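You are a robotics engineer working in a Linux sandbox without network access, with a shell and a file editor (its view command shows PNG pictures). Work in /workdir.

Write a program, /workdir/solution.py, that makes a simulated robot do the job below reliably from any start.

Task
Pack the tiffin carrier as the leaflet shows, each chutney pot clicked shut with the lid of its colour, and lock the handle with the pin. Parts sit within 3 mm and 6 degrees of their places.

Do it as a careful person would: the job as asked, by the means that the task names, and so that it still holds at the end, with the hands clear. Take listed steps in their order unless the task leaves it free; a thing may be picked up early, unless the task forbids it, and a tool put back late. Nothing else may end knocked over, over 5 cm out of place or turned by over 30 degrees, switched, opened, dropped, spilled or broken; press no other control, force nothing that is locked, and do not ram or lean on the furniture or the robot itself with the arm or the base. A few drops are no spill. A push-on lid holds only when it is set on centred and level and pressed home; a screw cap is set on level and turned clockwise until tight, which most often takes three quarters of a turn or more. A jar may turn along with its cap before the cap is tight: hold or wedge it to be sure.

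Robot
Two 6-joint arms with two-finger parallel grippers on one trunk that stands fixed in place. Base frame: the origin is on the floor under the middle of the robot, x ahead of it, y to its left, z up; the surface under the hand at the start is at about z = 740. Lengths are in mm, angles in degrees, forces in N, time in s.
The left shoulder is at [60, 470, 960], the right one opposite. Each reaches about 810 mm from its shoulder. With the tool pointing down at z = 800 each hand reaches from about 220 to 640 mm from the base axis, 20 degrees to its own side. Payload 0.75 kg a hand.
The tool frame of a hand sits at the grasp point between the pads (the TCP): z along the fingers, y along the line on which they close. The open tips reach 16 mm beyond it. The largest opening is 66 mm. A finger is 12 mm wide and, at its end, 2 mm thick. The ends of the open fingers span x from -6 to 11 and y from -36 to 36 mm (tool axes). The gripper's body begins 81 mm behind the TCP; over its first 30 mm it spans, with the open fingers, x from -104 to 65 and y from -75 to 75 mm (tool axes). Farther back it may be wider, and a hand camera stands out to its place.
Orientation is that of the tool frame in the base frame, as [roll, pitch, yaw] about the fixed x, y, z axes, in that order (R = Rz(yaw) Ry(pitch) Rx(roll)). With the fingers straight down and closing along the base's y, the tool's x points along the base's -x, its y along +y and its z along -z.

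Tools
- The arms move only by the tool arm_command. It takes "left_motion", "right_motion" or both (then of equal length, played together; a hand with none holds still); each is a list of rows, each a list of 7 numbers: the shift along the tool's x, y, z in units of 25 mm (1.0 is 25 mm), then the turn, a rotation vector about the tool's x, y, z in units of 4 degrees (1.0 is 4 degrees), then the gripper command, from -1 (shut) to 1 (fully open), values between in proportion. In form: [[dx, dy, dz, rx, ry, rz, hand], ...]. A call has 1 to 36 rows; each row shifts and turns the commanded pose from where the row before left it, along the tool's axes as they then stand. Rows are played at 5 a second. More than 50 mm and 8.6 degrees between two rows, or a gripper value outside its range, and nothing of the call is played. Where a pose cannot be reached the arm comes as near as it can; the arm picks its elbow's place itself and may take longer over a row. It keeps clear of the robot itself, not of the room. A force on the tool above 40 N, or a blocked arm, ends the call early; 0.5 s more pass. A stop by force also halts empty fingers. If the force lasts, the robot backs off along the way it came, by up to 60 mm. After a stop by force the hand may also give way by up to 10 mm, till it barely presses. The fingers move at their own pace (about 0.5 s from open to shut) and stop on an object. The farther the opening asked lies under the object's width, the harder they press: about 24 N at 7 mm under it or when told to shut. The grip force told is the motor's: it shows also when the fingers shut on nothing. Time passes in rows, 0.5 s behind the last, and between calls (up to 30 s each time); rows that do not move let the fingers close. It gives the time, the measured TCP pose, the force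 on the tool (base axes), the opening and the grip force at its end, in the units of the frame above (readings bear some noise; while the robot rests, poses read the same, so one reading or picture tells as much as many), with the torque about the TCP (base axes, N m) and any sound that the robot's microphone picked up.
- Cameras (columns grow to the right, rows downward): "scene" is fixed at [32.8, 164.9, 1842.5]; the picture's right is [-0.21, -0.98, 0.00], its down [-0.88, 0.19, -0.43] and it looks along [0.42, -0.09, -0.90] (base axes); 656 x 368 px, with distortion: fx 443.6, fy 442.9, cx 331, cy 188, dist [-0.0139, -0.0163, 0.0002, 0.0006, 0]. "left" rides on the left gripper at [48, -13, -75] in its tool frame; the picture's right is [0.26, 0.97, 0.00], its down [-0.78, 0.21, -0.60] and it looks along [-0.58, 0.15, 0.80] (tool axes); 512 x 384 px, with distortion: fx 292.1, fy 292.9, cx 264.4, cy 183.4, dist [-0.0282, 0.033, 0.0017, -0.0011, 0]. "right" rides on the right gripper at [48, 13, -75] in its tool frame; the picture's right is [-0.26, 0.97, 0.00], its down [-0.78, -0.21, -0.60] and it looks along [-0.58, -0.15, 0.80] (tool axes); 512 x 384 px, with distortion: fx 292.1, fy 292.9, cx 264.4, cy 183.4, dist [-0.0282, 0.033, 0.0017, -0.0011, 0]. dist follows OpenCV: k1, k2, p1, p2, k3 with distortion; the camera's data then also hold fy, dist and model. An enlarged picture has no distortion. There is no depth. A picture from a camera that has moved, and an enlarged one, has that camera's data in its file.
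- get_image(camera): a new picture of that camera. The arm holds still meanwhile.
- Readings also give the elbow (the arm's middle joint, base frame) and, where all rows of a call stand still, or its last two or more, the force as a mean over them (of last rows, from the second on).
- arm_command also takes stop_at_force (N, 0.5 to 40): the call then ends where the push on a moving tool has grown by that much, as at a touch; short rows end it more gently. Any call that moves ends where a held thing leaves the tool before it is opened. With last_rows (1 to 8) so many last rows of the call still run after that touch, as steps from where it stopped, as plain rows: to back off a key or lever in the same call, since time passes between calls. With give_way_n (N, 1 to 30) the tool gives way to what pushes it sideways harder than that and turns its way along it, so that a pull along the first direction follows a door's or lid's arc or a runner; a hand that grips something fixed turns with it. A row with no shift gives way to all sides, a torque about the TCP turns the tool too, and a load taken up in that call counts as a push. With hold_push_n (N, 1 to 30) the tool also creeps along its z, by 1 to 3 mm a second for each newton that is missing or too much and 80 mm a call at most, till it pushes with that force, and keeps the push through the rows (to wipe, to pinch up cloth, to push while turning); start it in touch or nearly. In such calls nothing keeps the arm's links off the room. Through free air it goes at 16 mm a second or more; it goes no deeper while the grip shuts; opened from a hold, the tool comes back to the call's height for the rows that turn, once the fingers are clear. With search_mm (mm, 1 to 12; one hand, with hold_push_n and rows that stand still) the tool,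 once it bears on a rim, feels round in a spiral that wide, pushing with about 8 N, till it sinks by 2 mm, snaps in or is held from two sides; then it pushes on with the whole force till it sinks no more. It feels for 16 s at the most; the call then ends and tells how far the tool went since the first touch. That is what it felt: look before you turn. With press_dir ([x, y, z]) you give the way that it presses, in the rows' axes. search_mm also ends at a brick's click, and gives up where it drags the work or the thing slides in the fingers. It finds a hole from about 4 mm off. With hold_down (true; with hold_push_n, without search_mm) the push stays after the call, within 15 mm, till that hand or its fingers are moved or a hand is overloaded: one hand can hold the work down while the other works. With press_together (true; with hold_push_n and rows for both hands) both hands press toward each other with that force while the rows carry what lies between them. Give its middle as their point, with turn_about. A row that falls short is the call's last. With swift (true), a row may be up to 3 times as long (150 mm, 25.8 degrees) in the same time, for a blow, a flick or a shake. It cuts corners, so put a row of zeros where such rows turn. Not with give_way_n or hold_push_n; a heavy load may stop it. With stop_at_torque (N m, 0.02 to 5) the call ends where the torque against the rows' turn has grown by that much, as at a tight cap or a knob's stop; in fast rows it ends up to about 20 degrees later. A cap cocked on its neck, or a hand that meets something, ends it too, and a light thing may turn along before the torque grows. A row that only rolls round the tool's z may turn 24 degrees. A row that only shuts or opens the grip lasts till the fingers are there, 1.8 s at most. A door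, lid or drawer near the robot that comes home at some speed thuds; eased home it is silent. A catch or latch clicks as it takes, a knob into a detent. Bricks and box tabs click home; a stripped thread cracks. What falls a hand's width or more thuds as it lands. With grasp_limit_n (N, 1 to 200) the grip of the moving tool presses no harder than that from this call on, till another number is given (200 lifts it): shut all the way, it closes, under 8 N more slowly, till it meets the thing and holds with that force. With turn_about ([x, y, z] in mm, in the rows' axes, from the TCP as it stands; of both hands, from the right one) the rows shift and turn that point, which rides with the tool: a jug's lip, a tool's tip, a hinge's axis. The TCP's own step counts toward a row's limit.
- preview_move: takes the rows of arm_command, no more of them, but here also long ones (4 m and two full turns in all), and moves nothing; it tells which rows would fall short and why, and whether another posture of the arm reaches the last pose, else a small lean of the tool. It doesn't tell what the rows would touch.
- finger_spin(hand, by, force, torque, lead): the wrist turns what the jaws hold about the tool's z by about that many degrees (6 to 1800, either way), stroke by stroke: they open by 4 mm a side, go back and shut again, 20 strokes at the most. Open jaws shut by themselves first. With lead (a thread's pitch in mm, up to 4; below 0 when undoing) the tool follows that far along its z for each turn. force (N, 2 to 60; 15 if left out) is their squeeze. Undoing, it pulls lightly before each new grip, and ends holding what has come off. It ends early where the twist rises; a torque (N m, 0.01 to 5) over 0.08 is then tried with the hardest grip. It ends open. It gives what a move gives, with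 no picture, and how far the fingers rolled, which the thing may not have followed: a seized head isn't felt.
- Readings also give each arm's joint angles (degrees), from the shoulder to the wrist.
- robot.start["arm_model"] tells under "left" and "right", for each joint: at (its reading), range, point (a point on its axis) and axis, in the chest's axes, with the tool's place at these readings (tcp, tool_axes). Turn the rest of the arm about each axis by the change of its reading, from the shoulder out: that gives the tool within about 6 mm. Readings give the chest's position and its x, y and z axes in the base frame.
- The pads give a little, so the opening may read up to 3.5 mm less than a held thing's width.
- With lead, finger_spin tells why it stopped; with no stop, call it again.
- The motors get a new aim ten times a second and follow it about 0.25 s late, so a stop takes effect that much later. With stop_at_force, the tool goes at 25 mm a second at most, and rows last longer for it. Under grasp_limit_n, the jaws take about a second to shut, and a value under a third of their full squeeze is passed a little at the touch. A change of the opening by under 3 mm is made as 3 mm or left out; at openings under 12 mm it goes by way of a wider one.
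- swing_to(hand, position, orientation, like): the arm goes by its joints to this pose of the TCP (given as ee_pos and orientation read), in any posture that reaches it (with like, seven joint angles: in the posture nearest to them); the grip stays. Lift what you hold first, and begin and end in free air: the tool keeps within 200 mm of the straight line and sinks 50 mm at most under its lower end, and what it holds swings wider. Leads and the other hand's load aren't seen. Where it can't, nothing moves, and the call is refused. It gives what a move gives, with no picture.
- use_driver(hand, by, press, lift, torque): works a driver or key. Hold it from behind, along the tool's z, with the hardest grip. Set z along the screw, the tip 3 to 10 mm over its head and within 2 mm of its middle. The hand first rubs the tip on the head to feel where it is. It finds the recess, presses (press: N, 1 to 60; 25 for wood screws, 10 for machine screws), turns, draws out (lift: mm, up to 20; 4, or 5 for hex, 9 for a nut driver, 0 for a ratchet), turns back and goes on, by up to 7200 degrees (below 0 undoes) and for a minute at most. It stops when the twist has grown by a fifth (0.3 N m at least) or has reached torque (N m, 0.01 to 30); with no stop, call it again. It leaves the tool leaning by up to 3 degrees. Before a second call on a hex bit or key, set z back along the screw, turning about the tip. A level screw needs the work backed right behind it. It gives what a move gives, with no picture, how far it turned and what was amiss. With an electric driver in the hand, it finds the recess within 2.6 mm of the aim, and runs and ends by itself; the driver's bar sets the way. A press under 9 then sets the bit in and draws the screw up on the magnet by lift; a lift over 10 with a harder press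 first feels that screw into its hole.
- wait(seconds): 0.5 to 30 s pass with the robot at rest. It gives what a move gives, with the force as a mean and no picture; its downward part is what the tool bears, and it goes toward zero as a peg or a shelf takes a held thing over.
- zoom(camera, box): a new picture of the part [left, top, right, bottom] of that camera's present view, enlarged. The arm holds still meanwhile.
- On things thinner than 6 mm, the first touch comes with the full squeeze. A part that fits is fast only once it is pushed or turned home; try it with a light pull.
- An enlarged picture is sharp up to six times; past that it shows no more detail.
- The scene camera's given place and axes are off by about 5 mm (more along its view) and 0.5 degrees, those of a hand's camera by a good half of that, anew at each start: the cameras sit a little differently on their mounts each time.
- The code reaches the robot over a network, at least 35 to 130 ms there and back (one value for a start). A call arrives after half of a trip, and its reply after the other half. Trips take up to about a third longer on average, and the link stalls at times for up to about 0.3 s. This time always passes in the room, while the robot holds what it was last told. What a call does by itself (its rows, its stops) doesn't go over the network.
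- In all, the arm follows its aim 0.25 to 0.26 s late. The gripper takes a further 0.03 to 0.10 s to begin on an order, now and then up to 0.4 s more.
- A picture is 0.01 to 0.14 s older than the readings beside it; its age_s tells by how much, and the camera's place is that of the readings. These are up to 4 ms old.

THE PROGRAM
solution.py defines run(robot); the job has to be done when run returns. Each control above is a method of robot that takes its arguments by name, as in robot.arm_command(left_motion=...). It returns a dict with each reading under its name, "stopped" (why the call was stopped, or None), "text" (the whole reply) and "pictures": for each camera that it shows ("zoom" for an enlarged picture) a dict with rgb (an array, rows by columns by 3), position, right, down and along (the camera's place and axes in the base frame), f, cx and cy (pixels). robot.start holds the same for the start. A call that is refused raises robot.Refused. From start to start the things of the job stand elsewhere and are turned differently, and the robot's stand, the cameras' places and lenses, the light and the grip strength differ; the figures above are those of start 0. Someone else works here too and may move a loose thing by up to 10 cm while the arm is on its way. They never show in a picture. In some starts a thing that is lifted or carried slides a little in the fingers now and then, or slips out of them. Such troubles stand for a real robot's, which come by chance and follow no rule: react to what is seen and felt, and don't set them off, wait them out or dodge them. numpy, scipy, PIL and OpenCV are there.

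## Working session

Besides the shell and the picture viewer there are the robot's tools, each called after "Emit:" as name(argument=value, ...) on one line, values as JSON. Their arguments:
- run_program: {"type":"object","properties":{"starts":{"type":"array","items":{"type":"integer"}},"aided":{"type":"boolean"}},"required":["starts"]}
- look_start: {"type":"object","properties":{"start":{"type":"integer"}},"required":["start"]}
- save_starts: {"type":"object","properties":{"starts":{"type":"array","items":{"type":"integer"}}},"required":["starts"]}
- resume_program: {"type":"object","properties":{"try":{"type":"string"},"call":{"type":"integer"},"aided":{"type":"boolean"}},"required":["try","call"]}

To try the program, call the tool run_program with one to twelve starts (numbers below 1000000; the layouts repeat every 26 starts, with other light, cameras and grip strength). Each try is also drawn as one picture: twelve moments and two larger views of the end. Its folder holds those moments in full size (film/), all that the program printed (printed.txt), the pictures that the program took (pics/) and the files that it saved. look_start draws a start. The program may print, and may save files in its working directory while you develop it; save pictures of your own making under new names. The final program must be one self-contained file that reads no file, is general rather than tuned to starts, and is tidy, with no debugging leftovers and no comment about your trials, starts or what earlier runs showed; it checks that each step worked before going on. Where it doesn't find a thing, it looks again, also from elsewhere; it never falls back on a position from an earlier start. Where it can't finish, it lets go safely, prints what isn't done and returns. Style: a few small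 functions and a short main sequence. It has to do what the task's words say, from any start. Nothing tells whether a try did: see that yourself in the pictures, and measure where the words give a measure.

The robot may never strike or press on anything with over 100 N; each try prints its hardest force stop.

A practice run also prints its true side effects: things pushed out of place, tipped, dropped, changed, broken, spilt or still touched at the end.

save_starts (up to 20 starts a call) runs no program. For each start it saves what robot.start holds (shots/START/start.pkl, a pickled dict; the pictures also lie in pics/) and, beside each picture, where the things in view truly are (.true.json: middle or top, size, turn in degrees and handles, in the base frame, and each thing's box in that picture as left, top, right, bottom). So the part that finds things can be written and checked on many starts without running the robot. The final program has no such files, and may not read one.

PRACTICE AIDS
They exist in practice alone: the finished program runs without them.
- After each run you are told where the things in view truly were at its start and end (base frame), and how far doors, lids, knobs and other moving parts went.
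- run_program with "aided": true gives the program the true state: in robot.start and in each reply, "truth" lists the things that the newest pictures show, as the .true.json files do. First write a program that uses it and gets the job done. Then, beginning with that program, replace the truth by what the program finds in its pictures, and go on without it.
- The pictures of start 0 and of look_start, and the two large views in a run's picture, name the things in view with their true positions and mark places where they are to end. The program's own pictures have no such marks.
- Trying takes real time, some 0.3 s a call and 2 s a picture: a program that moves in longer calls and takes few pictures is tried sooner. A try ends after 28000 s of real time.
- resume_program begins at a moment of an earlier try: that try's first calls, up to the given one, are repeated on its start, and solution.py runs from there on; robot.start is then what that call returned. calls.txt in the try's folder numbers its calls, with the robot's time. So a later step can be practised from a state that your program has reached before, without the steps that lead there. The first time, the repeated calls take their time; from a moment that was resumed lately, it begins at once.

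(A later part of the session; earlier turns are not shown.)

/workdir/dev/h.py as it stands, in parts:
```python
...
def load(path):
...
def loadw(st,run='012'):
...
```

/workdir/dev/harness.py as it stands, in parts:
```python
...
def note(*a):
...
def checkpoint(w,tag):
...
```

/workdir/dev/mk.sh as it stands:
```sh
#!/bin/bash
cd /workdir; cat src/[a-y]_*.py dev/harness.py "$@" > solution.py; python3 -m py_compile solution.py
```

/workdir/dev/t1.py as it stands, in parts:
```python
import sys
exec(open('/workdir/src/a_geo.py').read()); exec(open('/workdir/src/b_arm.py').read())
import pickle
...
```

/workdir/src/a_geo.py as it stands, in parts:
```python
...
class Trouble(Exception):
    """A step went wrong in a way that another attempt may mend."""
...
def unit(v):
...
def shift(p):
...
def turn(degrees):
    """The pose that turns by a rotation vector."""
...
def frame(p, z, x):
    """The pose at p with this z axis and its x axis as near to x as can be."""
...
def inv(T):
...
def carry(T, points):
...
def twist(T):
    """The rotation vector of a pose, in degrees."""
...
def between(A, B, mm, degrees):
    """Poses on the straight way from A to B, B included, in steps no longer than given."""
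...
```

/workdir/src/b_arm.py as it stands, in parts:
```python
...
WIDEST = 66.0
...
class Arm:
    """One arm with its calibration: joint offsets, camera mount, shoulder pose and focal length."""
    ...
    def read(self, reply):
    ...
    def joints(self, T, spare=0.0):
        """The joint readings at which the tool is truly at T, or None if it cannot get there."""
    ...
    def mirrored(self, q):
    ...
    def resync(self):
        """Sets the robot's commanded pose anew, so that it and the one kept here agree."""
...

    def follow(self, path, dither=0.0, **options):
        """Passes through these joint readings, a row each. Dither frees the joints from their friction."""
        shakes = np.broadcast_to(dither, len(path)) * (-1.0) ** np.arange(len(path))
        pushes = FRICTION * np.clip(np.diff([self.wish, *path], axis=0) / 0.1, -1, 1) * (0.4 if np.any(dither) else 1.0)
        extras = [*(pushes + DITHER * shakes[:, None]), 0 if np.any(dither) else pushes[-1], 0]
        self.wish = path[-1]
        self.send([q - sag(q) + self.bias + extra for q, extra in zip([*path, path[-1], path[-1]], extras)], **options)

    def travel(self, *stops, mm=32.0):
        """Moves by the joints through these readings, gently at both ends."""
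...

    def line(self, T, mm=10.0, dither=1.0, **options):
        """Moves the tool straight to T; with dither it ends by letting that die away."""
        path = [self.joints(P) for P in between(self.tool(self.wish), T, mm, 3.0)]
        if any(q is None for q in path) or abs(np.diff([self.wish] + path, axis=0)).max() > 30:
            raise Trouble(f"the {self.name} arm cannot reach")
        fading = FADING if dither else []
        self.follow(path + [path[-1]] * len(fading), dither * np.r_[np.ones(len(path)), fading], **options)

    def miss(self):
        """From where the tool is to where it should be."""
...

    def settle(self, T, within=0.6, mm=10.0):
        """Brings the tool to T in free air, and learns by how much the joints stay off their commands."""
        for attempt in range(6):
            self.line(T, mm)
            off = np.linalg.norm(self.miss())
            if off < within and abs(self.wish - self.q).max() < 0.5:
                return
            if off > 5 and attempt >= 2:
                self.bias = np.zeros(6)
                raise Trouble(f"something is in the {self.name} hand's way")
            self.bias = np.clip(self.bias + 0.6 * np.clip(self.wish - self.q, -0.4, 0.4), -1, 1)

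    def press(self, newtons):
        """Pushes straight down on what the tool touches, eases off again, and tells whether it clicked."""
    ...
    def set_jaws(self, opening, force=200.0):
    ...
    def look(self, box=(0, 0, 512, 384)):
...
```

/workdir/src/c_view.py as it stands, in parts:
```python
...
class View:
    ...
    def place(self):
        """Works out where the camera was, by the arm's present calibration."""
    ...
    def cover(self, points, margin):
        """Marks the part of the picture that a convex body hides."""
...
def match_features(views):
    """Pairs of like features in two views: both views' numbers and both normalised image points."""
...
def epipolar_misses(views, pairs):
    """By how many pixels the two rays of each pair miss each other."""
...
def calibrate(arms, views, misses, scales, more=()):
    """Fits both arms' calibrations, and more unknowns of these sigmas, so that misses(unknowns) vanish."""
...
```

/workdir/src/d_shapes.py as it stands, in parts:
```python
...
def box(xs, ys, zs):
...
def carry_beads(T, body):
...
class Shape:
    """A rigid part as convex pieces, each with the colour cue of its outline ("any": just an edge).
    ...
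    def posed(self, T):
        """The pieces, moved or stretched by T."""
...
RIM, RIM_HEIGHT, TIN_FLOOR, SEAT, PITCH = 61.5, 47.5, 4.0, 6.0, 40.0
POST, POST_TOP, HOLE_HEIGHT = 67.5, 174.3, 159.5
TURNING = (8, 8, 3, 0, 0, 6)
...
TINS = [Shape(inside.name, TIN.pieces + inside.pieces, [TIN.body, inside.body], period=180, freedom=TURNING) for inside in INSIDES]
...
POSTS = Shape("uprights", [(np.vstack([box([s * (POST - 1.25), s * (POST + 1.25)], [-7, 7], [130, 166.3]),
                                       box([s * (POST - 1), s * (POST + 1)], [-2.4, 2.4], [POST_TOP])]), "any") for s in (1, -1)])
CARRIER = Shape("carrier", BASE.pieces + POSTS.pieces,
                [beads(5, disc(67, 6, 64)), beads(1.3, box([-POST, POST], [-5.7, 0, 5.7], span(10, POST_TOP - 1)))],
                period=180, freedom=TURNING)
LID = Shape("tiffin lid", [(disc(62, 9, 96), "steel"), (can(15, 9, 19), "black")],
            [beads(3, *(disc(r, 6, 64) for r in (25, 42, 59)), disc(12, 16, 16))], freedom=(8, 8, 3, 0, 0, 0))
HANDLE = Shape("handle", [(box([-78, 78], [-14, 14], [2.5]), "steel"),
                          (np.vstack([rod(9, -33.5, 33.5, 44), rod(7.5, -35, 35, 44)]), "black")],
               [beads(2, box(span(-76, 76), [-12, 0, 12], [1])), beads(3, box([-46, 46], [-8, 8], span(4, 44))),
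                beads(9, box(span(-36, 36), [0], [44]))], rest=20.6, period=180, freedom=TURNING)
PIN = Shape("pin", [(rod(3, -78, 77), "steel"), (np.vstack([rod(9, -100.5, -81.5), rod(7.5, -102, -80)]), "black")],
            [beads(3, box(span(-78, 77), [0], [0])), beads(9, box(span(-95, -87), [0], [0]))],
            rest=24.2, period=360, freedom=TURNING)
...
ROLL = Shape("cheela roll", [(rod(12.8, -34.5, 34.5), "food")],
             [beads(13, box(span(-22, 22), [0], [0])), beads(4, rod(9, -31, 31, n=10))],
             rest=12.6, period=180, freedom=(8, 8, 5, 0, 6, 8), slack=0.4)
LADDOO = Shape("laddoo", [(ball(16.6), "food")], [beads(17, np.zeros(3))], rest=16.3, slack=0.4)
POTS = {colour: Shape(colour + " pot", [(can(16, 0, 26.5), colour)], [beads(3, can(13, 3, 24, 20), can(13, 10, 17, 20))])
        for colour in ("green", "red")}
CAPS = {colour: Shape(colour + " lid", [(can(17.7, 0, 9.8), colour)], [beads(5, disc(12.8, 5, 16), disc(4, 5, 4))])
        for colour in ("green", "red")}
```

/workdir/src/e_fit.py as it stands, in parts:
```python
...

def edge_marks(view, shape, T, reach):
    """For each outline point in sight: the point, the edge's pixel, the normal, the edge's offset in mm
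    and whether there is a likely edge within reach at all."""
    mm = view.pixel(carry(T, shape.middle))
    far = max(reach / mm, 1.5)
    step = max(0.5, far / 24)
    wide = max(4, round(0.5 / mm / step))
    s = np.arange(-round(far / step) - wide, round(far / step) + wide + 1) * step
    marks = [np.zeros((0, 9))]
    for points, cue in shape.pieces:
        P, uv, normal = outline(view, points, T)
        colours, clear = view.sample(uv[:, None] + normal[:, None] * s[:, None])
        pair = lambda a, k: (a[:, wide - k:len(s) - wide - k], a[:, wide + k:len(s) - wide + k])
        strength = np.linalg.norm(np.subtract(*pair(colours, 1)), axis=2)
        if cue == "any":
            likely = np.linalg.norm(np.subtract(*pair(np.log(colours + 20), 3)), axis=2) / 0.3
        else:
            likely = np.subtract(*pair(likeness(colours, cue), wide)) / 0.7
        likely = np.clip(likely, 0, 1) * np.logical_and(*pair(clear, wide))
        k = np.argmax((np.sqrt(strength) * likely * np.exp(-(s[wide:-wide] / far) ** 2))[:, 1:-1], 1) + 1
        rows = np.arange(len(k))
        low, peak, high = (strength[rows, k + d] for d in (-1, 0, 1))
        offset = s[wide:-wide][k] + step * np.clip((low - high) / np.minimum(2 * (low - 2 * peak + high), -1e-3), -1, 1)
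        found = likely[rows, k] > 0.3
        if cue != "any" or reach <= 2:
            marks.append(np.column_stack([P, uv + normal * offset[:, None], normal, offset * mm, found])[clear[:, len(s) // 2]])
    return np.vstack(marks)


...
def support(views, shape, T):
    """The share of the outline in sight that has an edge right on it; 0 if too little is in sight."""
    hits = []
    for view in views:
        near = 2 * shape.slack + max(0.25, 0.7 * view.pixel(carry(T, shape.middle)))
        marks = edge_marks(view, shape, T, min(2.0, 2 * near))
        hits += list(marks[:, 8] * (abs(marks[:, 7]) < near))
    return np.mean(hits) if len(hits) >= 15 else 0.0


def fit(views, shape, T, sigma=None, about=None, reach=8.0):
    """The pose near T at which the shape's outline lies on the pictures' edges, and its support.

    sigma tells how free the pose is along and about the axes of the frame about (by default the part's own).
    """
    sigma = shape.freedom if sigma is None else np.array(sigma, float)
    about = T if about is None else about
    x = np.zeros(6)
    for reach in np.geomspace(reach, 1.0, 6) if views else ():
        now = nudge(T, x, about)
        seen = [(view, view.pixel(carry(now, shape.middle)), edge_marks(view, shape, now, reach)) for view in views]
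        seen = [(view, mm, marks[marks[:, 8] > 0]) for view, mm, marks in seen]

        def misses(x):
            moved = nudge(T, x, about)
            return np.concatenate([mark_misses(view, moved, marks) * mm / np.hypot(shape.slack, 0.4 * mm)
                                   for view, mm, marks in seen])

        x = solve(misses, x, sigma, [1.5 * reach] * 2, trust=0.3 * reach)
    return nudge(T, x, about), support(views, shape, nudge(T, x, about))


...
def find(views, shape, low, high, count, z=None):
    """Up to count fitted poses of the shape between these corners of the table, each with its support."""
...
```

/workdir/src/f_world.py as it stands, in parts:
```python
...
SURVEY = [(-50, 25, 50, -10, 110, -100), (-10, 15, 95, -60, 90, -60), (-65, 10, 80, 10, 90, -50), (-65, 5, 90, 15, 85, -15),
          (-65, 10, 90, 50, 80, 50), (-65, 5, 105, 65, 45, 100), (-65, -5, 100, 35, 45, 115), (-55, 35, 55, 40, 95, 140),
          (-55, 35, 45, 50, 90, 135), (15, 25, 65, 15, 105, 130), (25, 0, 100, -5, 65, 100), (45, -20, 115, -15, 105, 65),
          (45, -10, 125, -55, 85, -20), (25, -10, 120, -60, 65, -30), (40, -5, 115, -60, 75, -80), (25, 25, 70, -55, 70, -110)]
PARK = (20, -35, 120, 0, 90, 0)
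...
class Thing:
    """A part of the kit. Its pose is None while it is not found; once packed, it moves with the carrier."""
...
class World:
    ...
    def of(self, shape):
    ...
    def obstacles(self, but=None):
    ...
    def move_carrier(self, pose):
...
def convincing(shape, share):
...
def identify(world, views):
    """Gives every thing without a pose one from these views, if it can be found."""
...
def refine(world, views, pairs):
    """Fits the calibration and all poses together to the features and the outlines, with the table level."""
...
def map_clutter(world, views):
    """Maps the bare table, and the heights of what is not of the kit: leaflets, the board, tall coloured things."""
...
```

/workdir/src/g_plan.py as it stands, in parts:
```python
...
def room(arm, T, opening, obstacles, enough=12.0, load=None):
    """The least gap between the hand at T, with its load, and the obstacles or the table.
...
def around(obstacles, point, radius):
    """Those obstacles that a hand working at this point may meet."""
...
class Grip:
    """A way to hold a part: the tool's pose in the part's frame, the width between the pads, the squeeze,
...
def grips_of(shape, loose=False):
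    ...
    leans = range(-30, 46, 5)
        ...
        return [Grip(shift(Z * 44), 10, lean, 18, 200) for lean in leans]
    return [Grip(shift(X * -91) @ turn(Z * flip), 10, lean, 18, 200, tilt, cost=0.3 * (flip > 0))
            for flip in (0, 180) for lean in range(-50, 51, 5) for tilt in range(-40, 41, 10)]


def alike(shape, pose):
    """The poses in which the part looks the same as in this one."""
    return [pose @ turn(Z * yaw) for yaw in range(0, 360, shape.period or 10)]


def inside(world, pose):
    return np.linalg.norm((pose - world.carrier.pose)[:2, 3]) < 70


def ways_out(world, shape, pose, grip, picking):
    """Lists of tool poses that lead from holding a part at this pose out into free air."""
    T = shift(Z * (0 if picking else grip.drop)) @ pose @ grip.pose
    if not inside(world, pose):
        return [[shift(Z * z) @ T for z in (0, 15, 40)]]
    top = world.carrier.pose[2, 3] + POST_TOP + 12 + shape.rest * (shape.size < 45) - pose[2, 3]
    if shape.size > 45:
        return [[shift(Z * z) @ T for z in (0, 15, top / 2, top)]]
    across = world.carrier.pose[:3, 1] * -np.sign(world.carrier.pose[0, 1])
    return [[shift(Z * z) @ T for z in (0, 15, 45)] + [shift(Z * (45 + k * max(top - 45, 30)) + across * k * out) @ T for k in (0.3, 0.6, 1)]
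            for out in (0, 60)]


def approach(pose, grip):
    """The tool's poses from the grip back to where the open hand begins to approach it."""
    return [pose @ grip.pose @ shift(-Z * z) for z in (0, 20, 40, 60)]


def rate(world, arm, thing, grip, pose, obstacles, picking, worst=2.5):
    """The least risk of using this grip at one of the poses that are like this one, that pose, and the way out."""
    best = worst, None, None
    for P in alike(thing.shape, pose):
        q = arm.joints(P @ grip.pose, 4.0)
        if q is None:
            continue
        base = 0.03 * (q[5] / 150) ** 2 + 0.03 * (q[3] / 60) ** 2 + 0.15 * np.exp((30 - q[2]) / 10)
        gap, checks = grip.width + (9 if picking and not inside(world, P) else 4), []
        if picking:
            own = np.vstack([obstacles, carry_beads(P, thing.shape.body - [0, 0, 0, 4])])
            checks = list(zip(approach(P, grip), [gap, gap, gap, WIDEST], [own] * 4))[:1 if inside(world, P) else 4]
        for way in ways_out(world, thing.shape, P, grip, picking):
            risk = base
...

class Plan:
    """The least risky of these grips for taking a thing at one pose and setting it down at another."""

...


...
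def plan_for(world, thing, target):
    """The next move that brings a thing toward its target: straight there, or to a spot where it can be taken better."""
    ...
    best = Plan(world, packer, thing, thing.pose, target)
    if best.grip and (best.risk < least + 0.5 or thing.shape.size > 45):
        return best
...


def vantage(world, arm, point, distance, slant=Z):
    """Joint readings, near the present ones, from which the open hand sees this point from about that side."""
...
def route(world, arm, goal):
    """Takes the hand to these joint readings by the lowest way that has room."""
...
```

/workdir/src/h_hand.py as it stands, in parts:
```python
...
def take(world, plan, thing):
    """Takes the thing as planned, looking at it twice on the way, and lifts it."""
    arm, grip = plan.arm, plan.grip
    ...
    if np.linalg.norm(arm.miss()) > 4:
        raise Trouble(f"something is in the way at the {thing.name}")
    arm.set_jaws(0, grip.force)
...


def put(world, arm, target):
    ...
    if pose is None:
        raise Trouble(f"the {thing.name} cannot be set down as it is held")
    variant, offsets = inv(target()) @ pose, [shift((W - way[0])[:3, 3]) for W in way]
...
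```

```bash
cd /workdir && mkdir -p bak && cp -r src bak/v1 && python3 - <<'E'
p='src/b_arm.py'; s=open(p).read()
s=s.replace('''    def line(self, T, mm=10.0, dither=1.0, **options):
        """Moves the tool straight to T; with dither it ends by letting that die away."""
        path = [self.joints(P) for P in between(self.tool(self.wish), T, mm, 3.0)]
''','''    def line(self, *stops, mm=10.0, dither=1.0):
        """Moves the tool straight through these poses; with dither it ends by letting that die away."""
        path = [self.joints(P) for A, B in zip([self.tool(self.wish), *stops], stops) for P in between(A, B, mm, 3.0)]
''')
s=s.replace("dither * np.r_[np.ones(len(path)), fading], **options)","dither * np.r_[np.ones(len(path)), fading])")
s=s.replace("def follow(self, path, dither=0.0, **options):","def follow(self, path, dither=0.0):").replace("extras)], **options)","extras)])")
s=s.replace("def settle(self, T, within=0.6, mm=10.0):","def settle(self, T, within=0.6):").replace("self.line(T, mm)","self.line(T)")
open(p,'w').write(s)

p='src/e_fit.py'; s=open(p).read()
s=s.replace('''def edge_marks(view, shape, T, reach):
    """For each outline point in sight: the point, the edge's pixel, the normal, the edge's offset in mm
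    and whether there is a likely edge within reach at all."""''','''def edge_marks(view, shape, T, reach, plain=True):
    """For each outline point in sight: the point, the edge's pixel, the normal, the edge's offset in mm
    and whether there is a likely edge within reach at all. Pieces without a colour cue count if plain."""''')
s=s.replace('''    for points, cue in shape.pieces:
        P, uv''','''    for points, cue in [piece for piece in shape.pieces if plain or piece[1] != "any"]:
        P, uv''')
s=s.replace('''        if cue != "any" or reach <= 2:
            marks.append(''','''        marks.append(''')
s=s.replace("edge_marks(view, shape, T, min(2.0, 2 * near))",'edge_marks(view, shape, T, min(2.0, 2 * near), shape.pieces[0][1] == "any")')
s=s.replace("edge_marks(view, shape, now, reach))","edge_marks(view, shape, now, reach, reach <= 2.2))")
open(p,'w').write(s)

p='src/g_plan.py'; s=open(p).read()
a=s.index("    return [Grip(shift(X * -91)"); b=s.index("def alike")
s=s[:a]+'''    return [Grip(shift(X * -91), 10, lean, 18, 200, cost=abs(lean - 40) / 40) for lean in range(-15, 56, 5)]


'''+s[b:]
a=s.index("def alike"); b=s.index("class Plan")
s=s[:a]+'''def alike(shape, pose):
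    """The poses in which the part looks the same as in this one."""
    if shape is PIN:
        return [frame(pose[:3, 3], Z, pose[:3, 0]) @ turn(X * roll) for roll in sorted(range(-80, 81, 5), key=abs)]
    return [pose @ turn(Z * yaw) for yaw in range(0, 360, shape.period or 10)]


def inside(world, pose):
    return np.linalg.norm((pose - world.carrier.pose)[:2, 3]) < 70


def ways_out(world, shape, pose):
    """Lists of shifts that lead a part from this pose out into free air."""
    if not inside(world, pose):
        return [[Z * z for z in (0, 15, 40)]]
    if shape is PIN:
        return [[-pose[:3, 0] * x for x in (0, 25, 80, 170)]]
    top = world.carrier.pose[2, 3] + POST_TOP + 12 + shape.rest * (shape.size < 45) - pose[2, 3]
    if shape.size > 45:
        return [[Z * z for z in (0, 15, (top + 15) / 2, top)]]
    across = world.carrier.pose[:3, 1] * -np.sign(world.carrier.pose[0, 1])
    return [[Z * z for z in (0, 15, 45)] + [Z * (45 + k * max(top - 45, 30)) + across * k * out for k in (0.3, 0.6, 1)]
            for out in (0, 60)]


def way_in(world, pose, grip, way_out):
    """The shifts by which the open hand comes to a part: along its fingers, or as the part leaves the carrier."""
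    return way_out if inside(world, pose) else [-(pose @ grip.pose)[:3, 2] * z for z in (0, 20, 40, 60)]


def rate(world, arm, thing, grip, pose, obstacles, picking, worst=2.5):
    """The least risk of using this grip at one of the poses that are like this one, that pose, and the way out."""
    best = worst, None, None
    for P in alike(thing.shape, pose):
        T = shift(Z * (0 if picking else grip.drop)) @ P @ grip.pose
        q = arm.joints(T, 4.0)
        if q is None:
            continue
        base = 0.03 * (q[5] / 150) ** 2 + 0.03 * (q[3] / 60) ** 2 + 0.15 * np.exp((30 - q[2]) / 10)
        gap, checks = grip.width + (9 if picking and not inside(world, P) else 4), []
        if picking and not inside(world, P):
            own = np.vstack([obstacles, carry_beads(P, thing.shape.body - [0, 0, 0, 4])])
            checks = list(zip(way_in(world, P, grip, None), [gap, gap, gap, WIDEST], [own] * 4))
        for way in ways_out(world, thing.shape, P):
            risk = base
            for offset, opening, near in checks + [(offset, gap, obstacles) for offset in way]:
                there = arm.joints(shift(offset) @ T, 2.0)
                blocked = there is None or abs(there - q).max() > 60
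                risk = np.inf if blocked else max(risk, base + np.exp(-room(arm, shift(offset) @ T, opening, near) / 3))
                if risk >= best[0]:
                    break
            else:
                best = risk, P, way
    return best


'''+s[b:]
s=s.replace('''    if best.grip and (best.risk < least + 0.5 or thing.shape.size > 45):''','''    if thing.shape is PIN:
        best = min(best, Plan(world, world.helper, thing, thing.pose, target), key=lambda plan: plan.risk)
    if best.grip and (best.risk < least + 0.5 or thing.shape.size > 45):''')
open(p,'w').write(s)
E
cat > src/h_look.py <<'E'


# ---------------------------------------------------------------- looking

def tour(world, arm):
    """Pictures of the table from all round, taken by this arm."""
    views = []
    for q in SURVEY:
        arm.travel(arm.mirrored(q))
        views.append(arm.look())
    arm.travel(arm.mirrored(PARK))
    return views


def survey(world):
    """Calibrates the arms, finds the kit and maps the rest."""
    for arm in world.arms:
        arm.resync()
    world.helper.travel(world.helper.mirrored(PARK))
    views = tour(world, world.packer) + tour(world, world.helper)
    pairs = match_features(views)
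    calibrate(world.arms, views, lambda _: epipolar_misses(views, pairs), [24, 16, 12, 8, 6, 4, 3, 2, 1.5, 1, .7, .5, .5])
    identify(world, views)
    refine(world, views, pairs)
    identify(world, views)
    if world.carrier.pose is None:
        raise Trouble("the carrier is not in sight")
    map_clutter(world, views)


def park(world, arm):
    if abs(arm.wish - arm.mirrored(PARK)).max() > 1:
        route(world, arm, arm.mirrored(PARK))


def look_at(world, arm, point, distance, slant=Z):
    """A view of this point, taken with the empty hand."""
    route(world, arm, vantage(world, arm, point, distance, slant))
    arm.set_jaws(WIDEST)
    return arm.look()


def past_load(view):
    """The view with what the hand holds marked as hiding the rest."""
    arm, past = view.arm, copy.copy(view)
    past.clear = view.clear.copy()
    past.cover(carry(arm.tool(view.q) @ arm.hold, arm.load.shape.corners if arm.load.shape.size < 45 else arm.load.shape.hull), 2.0)
    return past


def seen_near(view, shape, pose, others):
    """The pose of a part that was last at this pose, if the view shows it there or not far off."""
    sigma = np.minimum(shape.freedom, [6, 6, 1.5 if shape.size < 45 else 3, 0, 2, 5])
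    T, share = fit([view], shape, pose, sigma, reach=6.0)
    if convincing(shape, share):
        return T
    for T, share in find([view], shape, pose[:2, 3] - 120, pose[:2, 3] + 120, 5, pose[2, 3]):
        if convincing(shape, share - 0.1) and all(np.linalg.norm((T - other)[:2, 3]) > 22 for other in others):
            return min(alike(shape, T), key=lambda P: np.linalg.norm(twist(inv(pose) @ P)))


def far_apart(A, B, mm, degrees):
    return np.linalg.norm((A - B)[:3, 3]) > mm or np.linalg.norm(twist(inv(A) @ B)) > degrees


def sight(world, view, thing):
    """Corrects where a thing lies by this view; raises Trouble if it is not about where it was."""
    others = [other.pose for other in world.things if other is not thing and other.pose is not None and not other.packed]
    before, thing.pose = thing.pose, seen_near(view, thing.shape, thing.pose, others)
    if thing.pose is None or far_apart(before, thing.pose, 9, 10):
        raise Trouble(f"the {thing.name} is not where it was")


def stack_shape(world):
    """The carrier as it now looks from above: the uprights, and the base or what tops the stack."""
    tops = [thing for thing in world.things if thing.packed and thing.shape in (*TINS, LID)]
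    if not tops:
        return CARRIER
    top = max(tops, key=lambda thing: thing.pose[2, 3])
    return Shape("stack", top.shape.posed(inv(world.carrier.pose) @ top.pose) + POSTS.pieces, period=180, freedom=TURNING)


def sight_carrier(world, view):
    """Corrects where the carrier stands by this view; raises Trouble if it is not about where it was."""
    before = world.carrier.pose
    now = seen_near(view, stack_shape(world), before, [])
    if now is None:
        raise Trouble("the carrier is not in sight")
    world.move_carrier(now)
    if far_apart(before, now, 8, 5):
        raise Trouble("the carrier is not where it was")


def sight_load(arm, view):
    """Corrects how the load sits in the fingers by this view; raises Trouble if it is gone."""
    tool, thing, shape = arm.tool(view.q), arm.load, arm.load.shape
    if shape in (ROLL, LADDOO):
        squash = np.diag([1, np.clip(arm.opening / arm.grip.width, 0.7, 1), 1, 1])
        shape = Shape(shape.name, shape.posed(inv(arm.hold) @ squash @ arm.hold), slack=shape.slack)
    T, share = fit([view], shape, tool @ arm.hold, [2, 1, 2, 3, 6, 2], tool @ shift([2, 0, 14]), reach=6.0)
    if not convincing(shape, share):
        raise Trouble(f"the {thing.name} is not in the hand")
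    thing.pose, arm.hold = T, inv(tool) @ T
E
cat > src/i_hand.py <<'E'


# ---------------------------------------------------------------- taking and setting down

def take(world, plan, thing):
    """Takes the thing as planned, looking at it twice on the way, and lifts it."""
    arm, grip, thing.pose = plan.arm, plan.grip, plan.source
    offsets = way_in(world, thing.pose, grip, plan.way)
    tool = lambda offset: shift(offset) @ thing.pose @ grip.pose
    route(world, arm, arm.joints(tool(offsets[-1])))
    arm.jaws = WIDEST
    arm.resync()
    arm.settle(tool(offsets[-1]), 3.0)
    sight(world, arm.look(), thing)
    arm.jaws = grip.width + (4 if inside(world, thing.pose) else 9)
    arm.line(*map(tool, offsets[-2:1:-1]))
    arm.settle(tool(offsets[1]), 1.0)
    sight(world, arm.look(), thing)
    arm.line(tool(offsets[0]), mm=5.0)
    if np.linalg.norm(arm.miss()) > 6:
        raise Trouble(f"something is in the way at the {thing.name}")
    arm.set_jaws(0, grip.force)
    arm.load, arm.grip, arm.hold = thing, grip, inv(arm.tool()) @ thing.pose
    arm.line(*map(tool, plan.way[1:]), mm=8.0, dither=0)
    sight_load(arm, arm.look())


def align(world, arm, target):
    """Looks at the load, and at the carrier and the part that is to bear the load."""
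    view = arm.look()
    sight_load(arm, view)
    if target.base:
        sight_carrier(world, past_load(view))
    if target.base and target.base is not world.carrier:
        pose, share = fit([past_load(view)], target.base.shape, target.base.pose, [1, 1, 0.7, 0, 0, 0], reach=2.5)
        target.base.pose = pose if convincing(target.base.shape, share) else target.base.pose


def lower(arm, T, brink, play, along):
    """Lowers the load from its brink to the tool pose T; where it bears too early, it tries beside that."""
    across = np.cross(Z, along)
    for aside in (0 * along, 1.5 * along, -1.5 * along, 1.5 * across, -1.5 * across, 3 * along, -3 * along):
        arm.settle(shift(aside + Z * brink) @ T)
        for height in [brink - 15, 12, -3] if brink > 30 else [brink - 15, -3] if brink > 15 else [-3]:
            arm.line(shift(aside + Z * height) @ T, mm=6.0)
            if (arm.tool() - T)[2, 3] > max(height, 0) + play:
                break
        else:
            return True
        brink = brink if height > 0 else min(brink, (arm.tool() - T)[2, 3] + 8)
    return False


def release(arm, offsets):
    """Lets go of the load and draws the hand back by these shifts."""
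    arm.set_jaws(max(arm.grip.width + 4, 12))
    arm.load.pose, arm.load = shift(-Z * arm.grip.drop) @ arm.tool() @ arm.hold, None
    here = arm.tool()
    arm.wish = arm.q.copy()
    arm.line(shift(offsets[1]) @ here, mm=4.0, dither=0)
    arm.line(*(shift(offset) @ here for offset in offsets[2:]), mm=12.0, dither=0)


def bring(world, arm, target):
    """Takes the load to the start of its way into the target; gives that way and the tool's pose along it."""
    thing, grip = arm.load, copy.copy(arm.grip)
    grip.pose = inv(arm.hold)
    near = around(world.obstacles(but=thing), target.pose()[:3, 3], 350)
    _, pose, way = rate(world, arm, thing, grip, target.pose(), near, False, 4.0)
    if pose is None:
        raise Trouble(f"the {thing.name} cannot be set down as it is held")
    variant = inv(target.pose()) @ pose
    tool = lambda offset: shift(offset + Z * grip.drop) @ target.pose() @ variant @ inv(arm.hold)
    route(world, arm, arm.joints(tool(way[-1])))
    arm.resync()
    arm.settle(tool(way[-1]), 3.0)
    align(world, arm, target)
    return way, tool


def put(world, arm, target):
    """Sets the load down at the target, lets go and draws back."""
    shape = arm.load.shape
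    way, tool = bring(world, arm, target)
    tips = world.carrier.pose[2, 3] + POST_TOP - target.pose()[2, 3]
    brink = 11 if not target.base else tips - 32 if shape in TINS else tips + 6 if shape is HANDLE else 11
    if target.base:
        arm.line(*(tool(offset) for offset in way[::-1] if offset[2] > max(brink, 28) + 5), tool(Z * max(brink, 28)))
        arm.settle(tool(Z * max(brink, 28)), 1.5)
        align(world, arm, target)
    if arm.grip.drop or not target.base:
        arm.settle(tool(Z * 7), 0.8)
        arm.line(tool(Z * 0), mm=4.0)
    elif not lower(arm, tool(Z * 0), brink, 9 if shape in CAPS.values() else 4.5, world.carrier.pose[:3, 0]) and shape is HANDLE:
        raise Trouble("the handle does not go over the uprights")
    release(arm, way)


def click_shut(world, arm, cap):
    """Presses a lid home on its pot with the closed fingers, as gently as will do."""
    top = cap.pose @ shift(Z * 9.8)
    probe = Thing(cap.shape)
    near = around(world.obstacles(but=cap), top[:3, 3], 250)
    best = 2.5, None, None, None
    for lean, tilt in itertools.product(range(-30, 46, 10), range(-30, 31, 10)):
        grip = Grip(shift(X * -6.0 * np.sign(lean)) if False else np.eye(4), 16, lean, 0, 0, tilt)
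        low = carry(grip.pose, box([-4, 8], [0], [16]))
        grip.pose = shift(-low[low[:, 2] < low[:, 2].min() + 0.1].mean(0)) @ grip.pose
        risk, pose, way = rate(world, arm, probe, grip, top, near, False, best[0] - grip.cost)
        best = (risk + grip.cost, pose @ grip.pose, way, grip) if pose is not None else best
    _, T, way, _ = best
    if T is None:
        raise Trouble(f"the fingers do not reach the {cap.name}")
    arm.set_jaws(0, 10)
    route(world, arm, arm.joints(shift(way[-1]) @ T))
    arm.line(*(shift(offset) @ T for offset in way[:0:-1]))
    arm.settle(shift(Z * 13) @ T)
    arm.line(T, mm=4.0)
    clicked = any(arm.press(newtons) for newtons in (12, 22, 32))
    arm.line(*(shift(offset) @ T for offset in way[1:]), dither=0)
    return clicked


def insert_pin(world, arm, target):
    """Pushes the pin through both uprights."""
    way, tool = bring(world, arm, target)
    out = unit(way[-1])
    for depth in (158, 135, 80, 24):
        arm.settle(tool(out * depth)) if depth > 150 else arm.line(tool(out * depth), mm=4.0)
        align(world, arm, target)
    arm.line(tool(out * 0), mm=3.0)
    align(world, arm, target)
    back = -arm.tool()[:3, 2]
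    release(arm, [back * d for d in (0, 20, 50)])
E
rm src/h_hand.py
cat > src/j_job.py <<'E'


# ---------------------------------------------------------------- the job

class Target:
    """Where a part is to go: a pose in the frame of the thing that is to bear it, or on the table."""

    def __init__(self, base, place):
        self.base, self.place = base, place

    def pose(self):
        return self.base.pose @ self.place if self.base else self.place


def leaflet(world):
    """The leaflet's steps in their order: which kind of part goes where."""
    at = lambda x, y, z: Target(world.carrier, shift([x, y, SEAT + z]))
    yield TINS[0], at(0, 0, 0)
    for y in (32, -32, 0):
        yield ROLL, at(0, y, TIN_FLOOR + ROLL.rest)
    yield TINS[1], at(0, 0, PITCH)
    for colour, x in (("green", 38), ("green", -38), ("red", 0)):
        yield POTS[colour], at(x, 0, PITCH + TIN_FLOOR)
    for colour in ("green", "red"):
        for pot in world.of(POTS[colour]):
            yield CAPS[colour], Target(pot, shift(Z * 20))
    yield TINS[2], at(0, 0, 2 * PITCH)
    for x, y in itertools.product((25, -25), repeat=2):
        yield LADDOO, at(x, y, 2 * PITCH + TIN_FLOOR + LADDOO.rest)
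    yield LID, at(0, 0, 3 * PITCH)
    yield HANDLE, at(0, 0, 3 * PITCH + 19)
    yield PIN, Target(world.carrier, shift(Z * HOLE_HEIGHT))
E
cat > dev/t13.py <<'E'
exec(open('/workdir/dev/h.py').read())
def desc(p):
    G=p.grip.pose; return f'{p.arm.name[0]}{p.risk:.2f} l{np.degrees(np.arcsin(-G[2,0])):.0f} t{np.degrees(np.arcsin(G[2,1])):.0f} d{p.grip.drop:.0f}'
if __name__=='__main__':
  for st in map(int,sys.argv[1:]):
    w=loadw(st); C=w.carrier.pose; out=[]; t=time.time()
    for shape,tg in leaflet(w):
        th=min((x for x in w.of(shape) if not x.packed),key=lambda x:np.linalg.norm(x.pose[:3,3]-w.packer.shoulder))
        target=tg.pose(); o=th.name[:3]+th.name[-3]+':'
        for k in range(4):
            try: p=plan_for(w,th,target)
            except Trouble as e: o+=' FAIL'; break
            o+=' '+desc(p); th.pose=p.target
            if p.target is target: break
            o+=f'>{p.target[0,3]:.0f},{p.target[1,3]:.0f}'
        th.pose=target; th.packed=True; out.append(o)
    print('start',st,C[:2,3].round(),f'{time.time()-t:.0f}s',' | '.join(out),flush=True)
E
(OMP_NUM_THREADS=1 python3 dev/t13.py 0 1 2 4 > tmp/o1 2>&1 & OMP_NUM_THREADS=1 python3 dev/t13.py 5 8 10 11 > tmp/o2 2>&1; wait; cat tmp/o1 tmp/o2)
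```

```text
start 0 [538.  83.] 47s ribt: l0.11 l0 t0 d0 | cheo: r0.09 l0 t0 d1>338,-74 l0.91 l-8 t0 d14 | cheo: r0.18 l0 t-24 d1>338,-74 l1.23 l0 t30 d12 | cheo: r0.32 l-19 t-16 d1>338,-74 l0.60 l0 t18 d12 | thrt: l0.12 l0 t0 d0 | grep: l0.22 l-30 t0 d1>350,340 l0.76 l0 t0 d1 | grep: r0.07 l-5 t0 d1>320,-56 l0.30 l25 t0 d1 | redp: l0.34 l15 t0 d1 | grel: r0.38 l-30 t0 d0>320,-56 l0.98 l5 t0 d0 | grel: r0.17 l-5 t0 d0>320,-56 l0.36 l20 t0 d0 | redl: r0.12 l5 t0 d0>320,-56 l0.26 l10 t0 d0 | quat: l0.13 l0 t0 d0 | ladd: l0.14 l-9 t20 d1>350,220 l0.62 l5 t8 d7 | ladd: r0.07 l-5 t0 d1>320,-56 l0.57 l-25 t0 d7 | ladd: r0.08 l0 t0 d1>320,-56 l0.48 l-15 t-8 d7 | ladd: r0.07 l-5 t0 d1>320,-56 l0.48 l20 t0 d4 | tifl: l0.13 l-15 t0 d0 | hand: l0.49 l25 t0 d0 | pinp: r0.42 l40 t0 d0
start 1 [513. 187.] 67s ribt: l0.05 l0 t0 d0 | cheo: l0.15 l-20 t-8 d1>326,400 l0.80 l-8 t0 d14 | cheo: r0.09 l0 t0 d1>290,-26 l0.82 l0 t0 d14 | cheo: r0.08 l-10 t0 d1>332,-26 l0.57 l0 t18 d12 | thrt: l0.05 l0 t0 d0 | grep: l0.22 l20 t0 d1 | grep: l0.21 l20 t0 d1 | redp: r0.16 l-15 t0 d1>296,22 l0.08 l-5 t0 d1 | grel: l1.00 l45 t0 d0>296,664 l0.21 l10 t0 d0 | grel: l0.71 l35 t0 d0 | redl: l0.15 l5 t0 d0 | quat: l0.05 l0 t0 d0 | ladd: l0.35 l-10 t0 d1 | ladd: r0.08 l-5 t0 d1>296,22 l0.35 l-10 t0 d1 | ladd: r0.08 l-5 t0 d1>296,22 l0.34 l-10 t0 d1 | ladd: r0.09 l-10 t0 d1>296,22 l0.37 l-15 t0 d4 | tifl: l0.05 l-5 t0 d0 | hand: l0.06 l0 t0 d0 | pinp: r0.42 l40 t0 d0
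start 2 [487.  78.] 54s ribt: l0.05 l0 t0 d0 | cheo: r0.12 l0 t8 d1>416,-14 l0.86 l8 t0 d14 | cheo: r0.10 l0 t8 d1>416,-14 l0.92 l-8 t0 d14 | cheo: r0.16 l-20 t0 d1>416,-14 l0.60 l0 t18 d12 | thrt: l0.06 l0 t0 d0 | grep: l0.31 l10 t0 d1 | grep: l0.22 l20 t0 d1 | redp: r0.18 l-20 t0 d1>284,-50 l0.10 l5 t0 d1 | grel: r0.12 l0 t0 d0>296,-74 l0.25 l10 t0 d0 | grel: r0.26 l-15 t0 d0>296,-74 l0.26 l10 t0 d0 | redl: r0.10 l0 t0 d0>296,-74 l0.20 l5 t0 d0 | quat: l0.05 l0 t0 d0 | ladd: r0.11 l-10 t0 d1>296,-74 l0.42 l-5 t8 d7 | ladd: r0.07 l-5 t0 d1>296,-74 l0.40 l-15 t0 d4 | ladd: r0.07 l-5 t0 d1>296,-74 l0.41 l-15 t-8 d7 | ladd: r0.13 l-5 t-20 d1>296,-74 l0.39 l15 t0 d4 | tifl: l0.08 l5 t0 d0 | hand: l0.10 l-15 t0 d0 | pinp: r0.44 l40 t0 d0
start 4 [556.  79.] 37s ribt: l0.18 l-10 t0 d0 | cheo: r0.25 l-30 t8 d1>464,22 l1.17 l-8 t0 d14 | cheo: r0.19 l-20 t-8 d1>476,-2 l1.38 l0 t-30 d12 | cheo: r0.15 l-10 t-16 d1>476,-2 l0.65 l0 t18 d12 | thrt: l0.19 l-10 t0 d0 | grep: FAIL | grep: l0.63 l35 t0 d1 | redp: r0.44 l40 t0 d1>332,-68 l0.36 l15 t0 d1 | grel: l0.85 l35 t0 d0 | grel: FAIL | redl: r0.15 l-10 t0 d0>350,-86 l0.38 l15 t0 d0 | quat: l0.20 l-10 t0 d0 | ladd: r0.08 l0 t0 d1>350,-86 l1.12 l10 t8 d7 | ladd: r0.07 l-5 t0 d1>350,-86 l0.68 l-30 t0 d7 | ladd: r0.07 l-5 t0 d1>350,-86 l0.55 l-25 t-8 d7 | ladd: r0.07 l-5 t0 d1>350,-86 l0.55 l25 t0 d7 | tifl: l0.14 l-20 t0 d0 | hand: l0.23 l-30 t0 d0 | pinp: r0.43 l40 t0 d0
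start 5 [502. 127.] 63s ribt: l0.05 l0 t0 d0 | cheo: r0.21 l0 t-24 d1>284,-44 l0.82 l0 t0 d14 | cheo: l1.07 l0 t42 d16 | cheo: r0.09 l-10 t-8 d1>284,-44 l0.57 l0 t18 d12 | thrt: l0.05 l0 t0 d0 | grep: l0.25 l20 t0 d1 | grep: l0.21 l20 t0 d1 | redp: r0.13 l10 t0 d1>284,-2 l0.09 l0 t0 d1 | grel: r0.38 l-30 t0 d0>284,-2 l0.23 l10 t0 d0 | grel: r0.18 l10 t0 d0>284,-2 l0.22 l10 t0 d0 | redl: l0.13 l5 t0 d0 | quat: l0.07 l0 t0 d0 | ladd: r0.08 l-5 t0 d1>284,-8 l0.35 l-10 t0 d1 | ladd: r0.08 l0 t0 d1>284,-8 l0.36 l-15 t0 d4 | ladd: r0.26 l-28 t20 d1>284,-8 l0.36 l-10 t0 d1 | ladd: r0.07 l-5 t0 d1>284,-8 l0.38 l-15 t0 d4 | tifl: l0.06 l5 t0 d0 | hand: l0.08 l-10 t0 d0 | pinp: r0.43 l40 t0 d0
start 8 [480. 243.] 49s ribt: l0.05 l0 t0 d0 | cheo: l1.01 l0 t30 d12 | cheo: r0.11 l0 t-8 d1>290,82 l0.80 l-8 t0 d14 | cheo: r0.53 l-30 t-8 d1>398,82 l0.59 l0 t-18 d12 | thrt: l0.05 l0 t0 d0 | grep: l0.21 l20 t0 d1 | grep: l0.21 l20 t0 d1 | redp: l0.07 l-5 t0 d1 | grel: l0.19 l10 t0 d0 | grel: l0.24 l10 t0 d0 | redl: r0.46 l-30 t0 d0>302,76 l0.14 l0 t0 d0 | quat: l0.06 l0 t0 d0 | ladd: l0.36 l-15 t0 d4 | ladd: l0.46 l-20 t0 d7 | ladd: l0.55 l-30 t0 d7 | ladd: r0.12 l-5 t-20 d1>302,76 l0.35 l-15 t0 d4 | tifl: l0.04 l-5 t0 d0 | hand: l0.05 l-5 t0 d0 | pinp: r0.58 l30 t0 d0
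start 10 [522. 237.] 51s ribt: l0.05 l0 t0 d0 | cheo: FAIL | cheo: r0.09 l0 t-8 d1>338,28 l0.81 l-8 t0 d14 | cheo: r0.09 l0 t-8 d1>338,28 l0.57 l0 t18 d12 | thrt: l0.05 l0 t0 d0 | grep: l0.22 l20 t0 d1 | grep: l0.21 l20 t0 d1 | redp: l0.08 l-5 t0 d1 | grel: l0.18 l10 t0 d0 | grel: l0.85 l-30 t0 d0 | redl: l0.15 l5 t0 d0 | quat: l0.55 l-25 t0 d0 | ladd: l0.46 l-20 t0 d7 | ladd: r0.12 l-5 t-20 d1>344,82 l0.34 l-15 t0 d4 | ladd: r0.15 l-5 t-20 d1>344,82 l0.34 l-10 t0 d1 | ladd: FAIL | tifl: l0.05 l-5 t0 d0 | hand: l0.05 l-5 t0 d0 | pinp: l1.13 l0 t0 d0
start 11 [544. 153.] 54s ribt: l0.05 l0 t0 d0 | cheo: r0.09 l0 t-8 d1>326,34 l0.81 l0 t0 d14 | cheo: r0.09 l0 t-8 d1>326,34 l1.02 l-16 t0 d14 | cheo: r0.08 l0 t0 d1>332,4 l0.57 l0 t18 d12 | thrt: l0.05 l0 t0 d0 | grep: l0.34 l-30 t0 d1 | grep: l0.24 l20 t0 d1 | redp: r0.09 l0 t0 d1>332,4 l0.10 l5 t0 d1 | grel: FAIL | grel: r0.43 l-30 t0 d0>332,4 l0.26 l10 t0 d0 | redl: r0.19 l10 t0 d0>332,4 l0.18 l5 t0 d0 | quat: l0.56 l-25 t0 d0 | ladd: l0.42 l-5 t8 d7 | ladd: r0.17 l-14 t20 d1>332,4 l0.38 l-15 t0 d4 | ladd: r0.08 l-5 t0 d1>332,4 l0.39 l-10 t0 d1 | ladd: r0.23 l-23 t20 d1>332,4 l0.39 l-15 t0 d4 | tifl: l0.09 l5 t0 d0 | hand: l0.12 l-15 t0 d0 | pinp: r0.41 l40 t0 d0
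```

```bash
cd /workdir && cat >> src/j_job.py <<'E'


def inspect(world, arm, thing, target):
    """Looks at a part that has been set down in the carrier; gives its pose in the frame of its place."""
    view = look_at(world, arm, carry(target.pose(), thing.shape.middle), 240)
    if thing.shape not in (*TINS, LID):
        sight_carrier(world, view)
    pose = min(alike(thing.shape, target.pose()), key=lambda P: np.linalg.norm(twist(inv(P) @ thing.pose)))
    thing.pose, share = fit([view], thing.shape, pose, [4, 4, 2, 3, 3, 3], reach=8.0)
    return inv(pose) @ thing.pose, share


def move(world, thing, target):
    """Makes the next move of a thing toward its target, and tells whether that was the last."""
    plan = plan_for(world, thing, goal := target.pose())
    for arm in world.arms:
        if arm is not plan.arm:
            park(world, arm)
    take(world, plan, thing)
    if plan.target is not goal:
        put(world, plan.arm, Target(None, plan.target))
        plan.arm.set_jaws(WIDEST)
        sight(world, plan.arm.look(), thing)
        return None
    (insert_pin if thing.shape is PIN else put)(world, plan.arm, target)
    return plan.arm
E
python3 - <<'E'
p='/workdir/src/i_hand.py'; s=open(p).read()
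s=s.replace("Grip(shift(X * -6.0 * np.sign(lean)) if False else np.eye(4), 16","Grip(np.eye(4), 16")
open(p,'w').write(s)
p='/workdir/dev/harness.py'; s=open(p).read()
s+='''_plan_for=plan_for
def plan_for(w,th,target):
    p=_plan_for(w,th,target); G=p.grip.pose
    note('PLAN',th.name,p.arm.name,p.risk,f'l{np.degrees(np.arcsin(-G[2,0])):.0f} t{np.degrees(np.arcsin(G[2,1])):.0f} d{p.grip.drop:.0f}',th.pose[:3,3],'->',p.target[:3,3]); return p
_press=Arm.press
def press(self,n):
    T=self.tool(); r=_press(self,n); note('  press',n,r,(self.tool()-T)[:3,3]); return r
Arm.press=press
_lower=lower
def lower(arm,T,brink,play,along):
    n=ROBOT.n; r=_lower(arm,T,brink,play,along); note('  lower',r,'calls',ROBOT.n-n,(arm.tool()-T)[:3,3]); return r
'''
open(p,'w').write(s)
E
cat > dev/e1.py <<'E'
def experiment(w,tag):
    if not tag: survey(w); checkpoint(w,'survey')
    WATCH[0]=True; done=sum(t.packed for t in w.things)
    for k,(shape,tg) in enumerate(leaflet(w)):
        if k<done: continue
        th=min((x for x in w.of(shape) if not x.packed),key=lambda x:np.linalg.norm(x.pose[:3,3]-w.packer.shoulder))
        for _ in range(5):
            try:
                arm=move(w,th,tg)
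                if not arm: continue
                if shape in CAPS.values(): th.pose=tg.pose(); note('CLICK',click_shut(w,arm,th))
                off,share=inspect(w,arm,th,tg)
                tr=[(t['name'][:8],t['centre'],t['yaw']) for t in (ROBOT.last.get('truth') or []) if np.hypot(*(np.array(t['centre'][:2])-w.carrier.pose[:2,3]))<70]
                note('DONE',th.name,off[:3,3],twist(off),share,tr)
                th.pose=tg.pose(); th.packed=True; arm.resync(); checkpoint(w,th.name); break
            except Trouble as e:
                note('TROUBLE',e)
                if 'not where' not in str(e) or th.pose is None or w.packer.load or w.helper.load: return
        else: return
E
dev/mk.sh dev/e1.py
```

```text
(no output)
```

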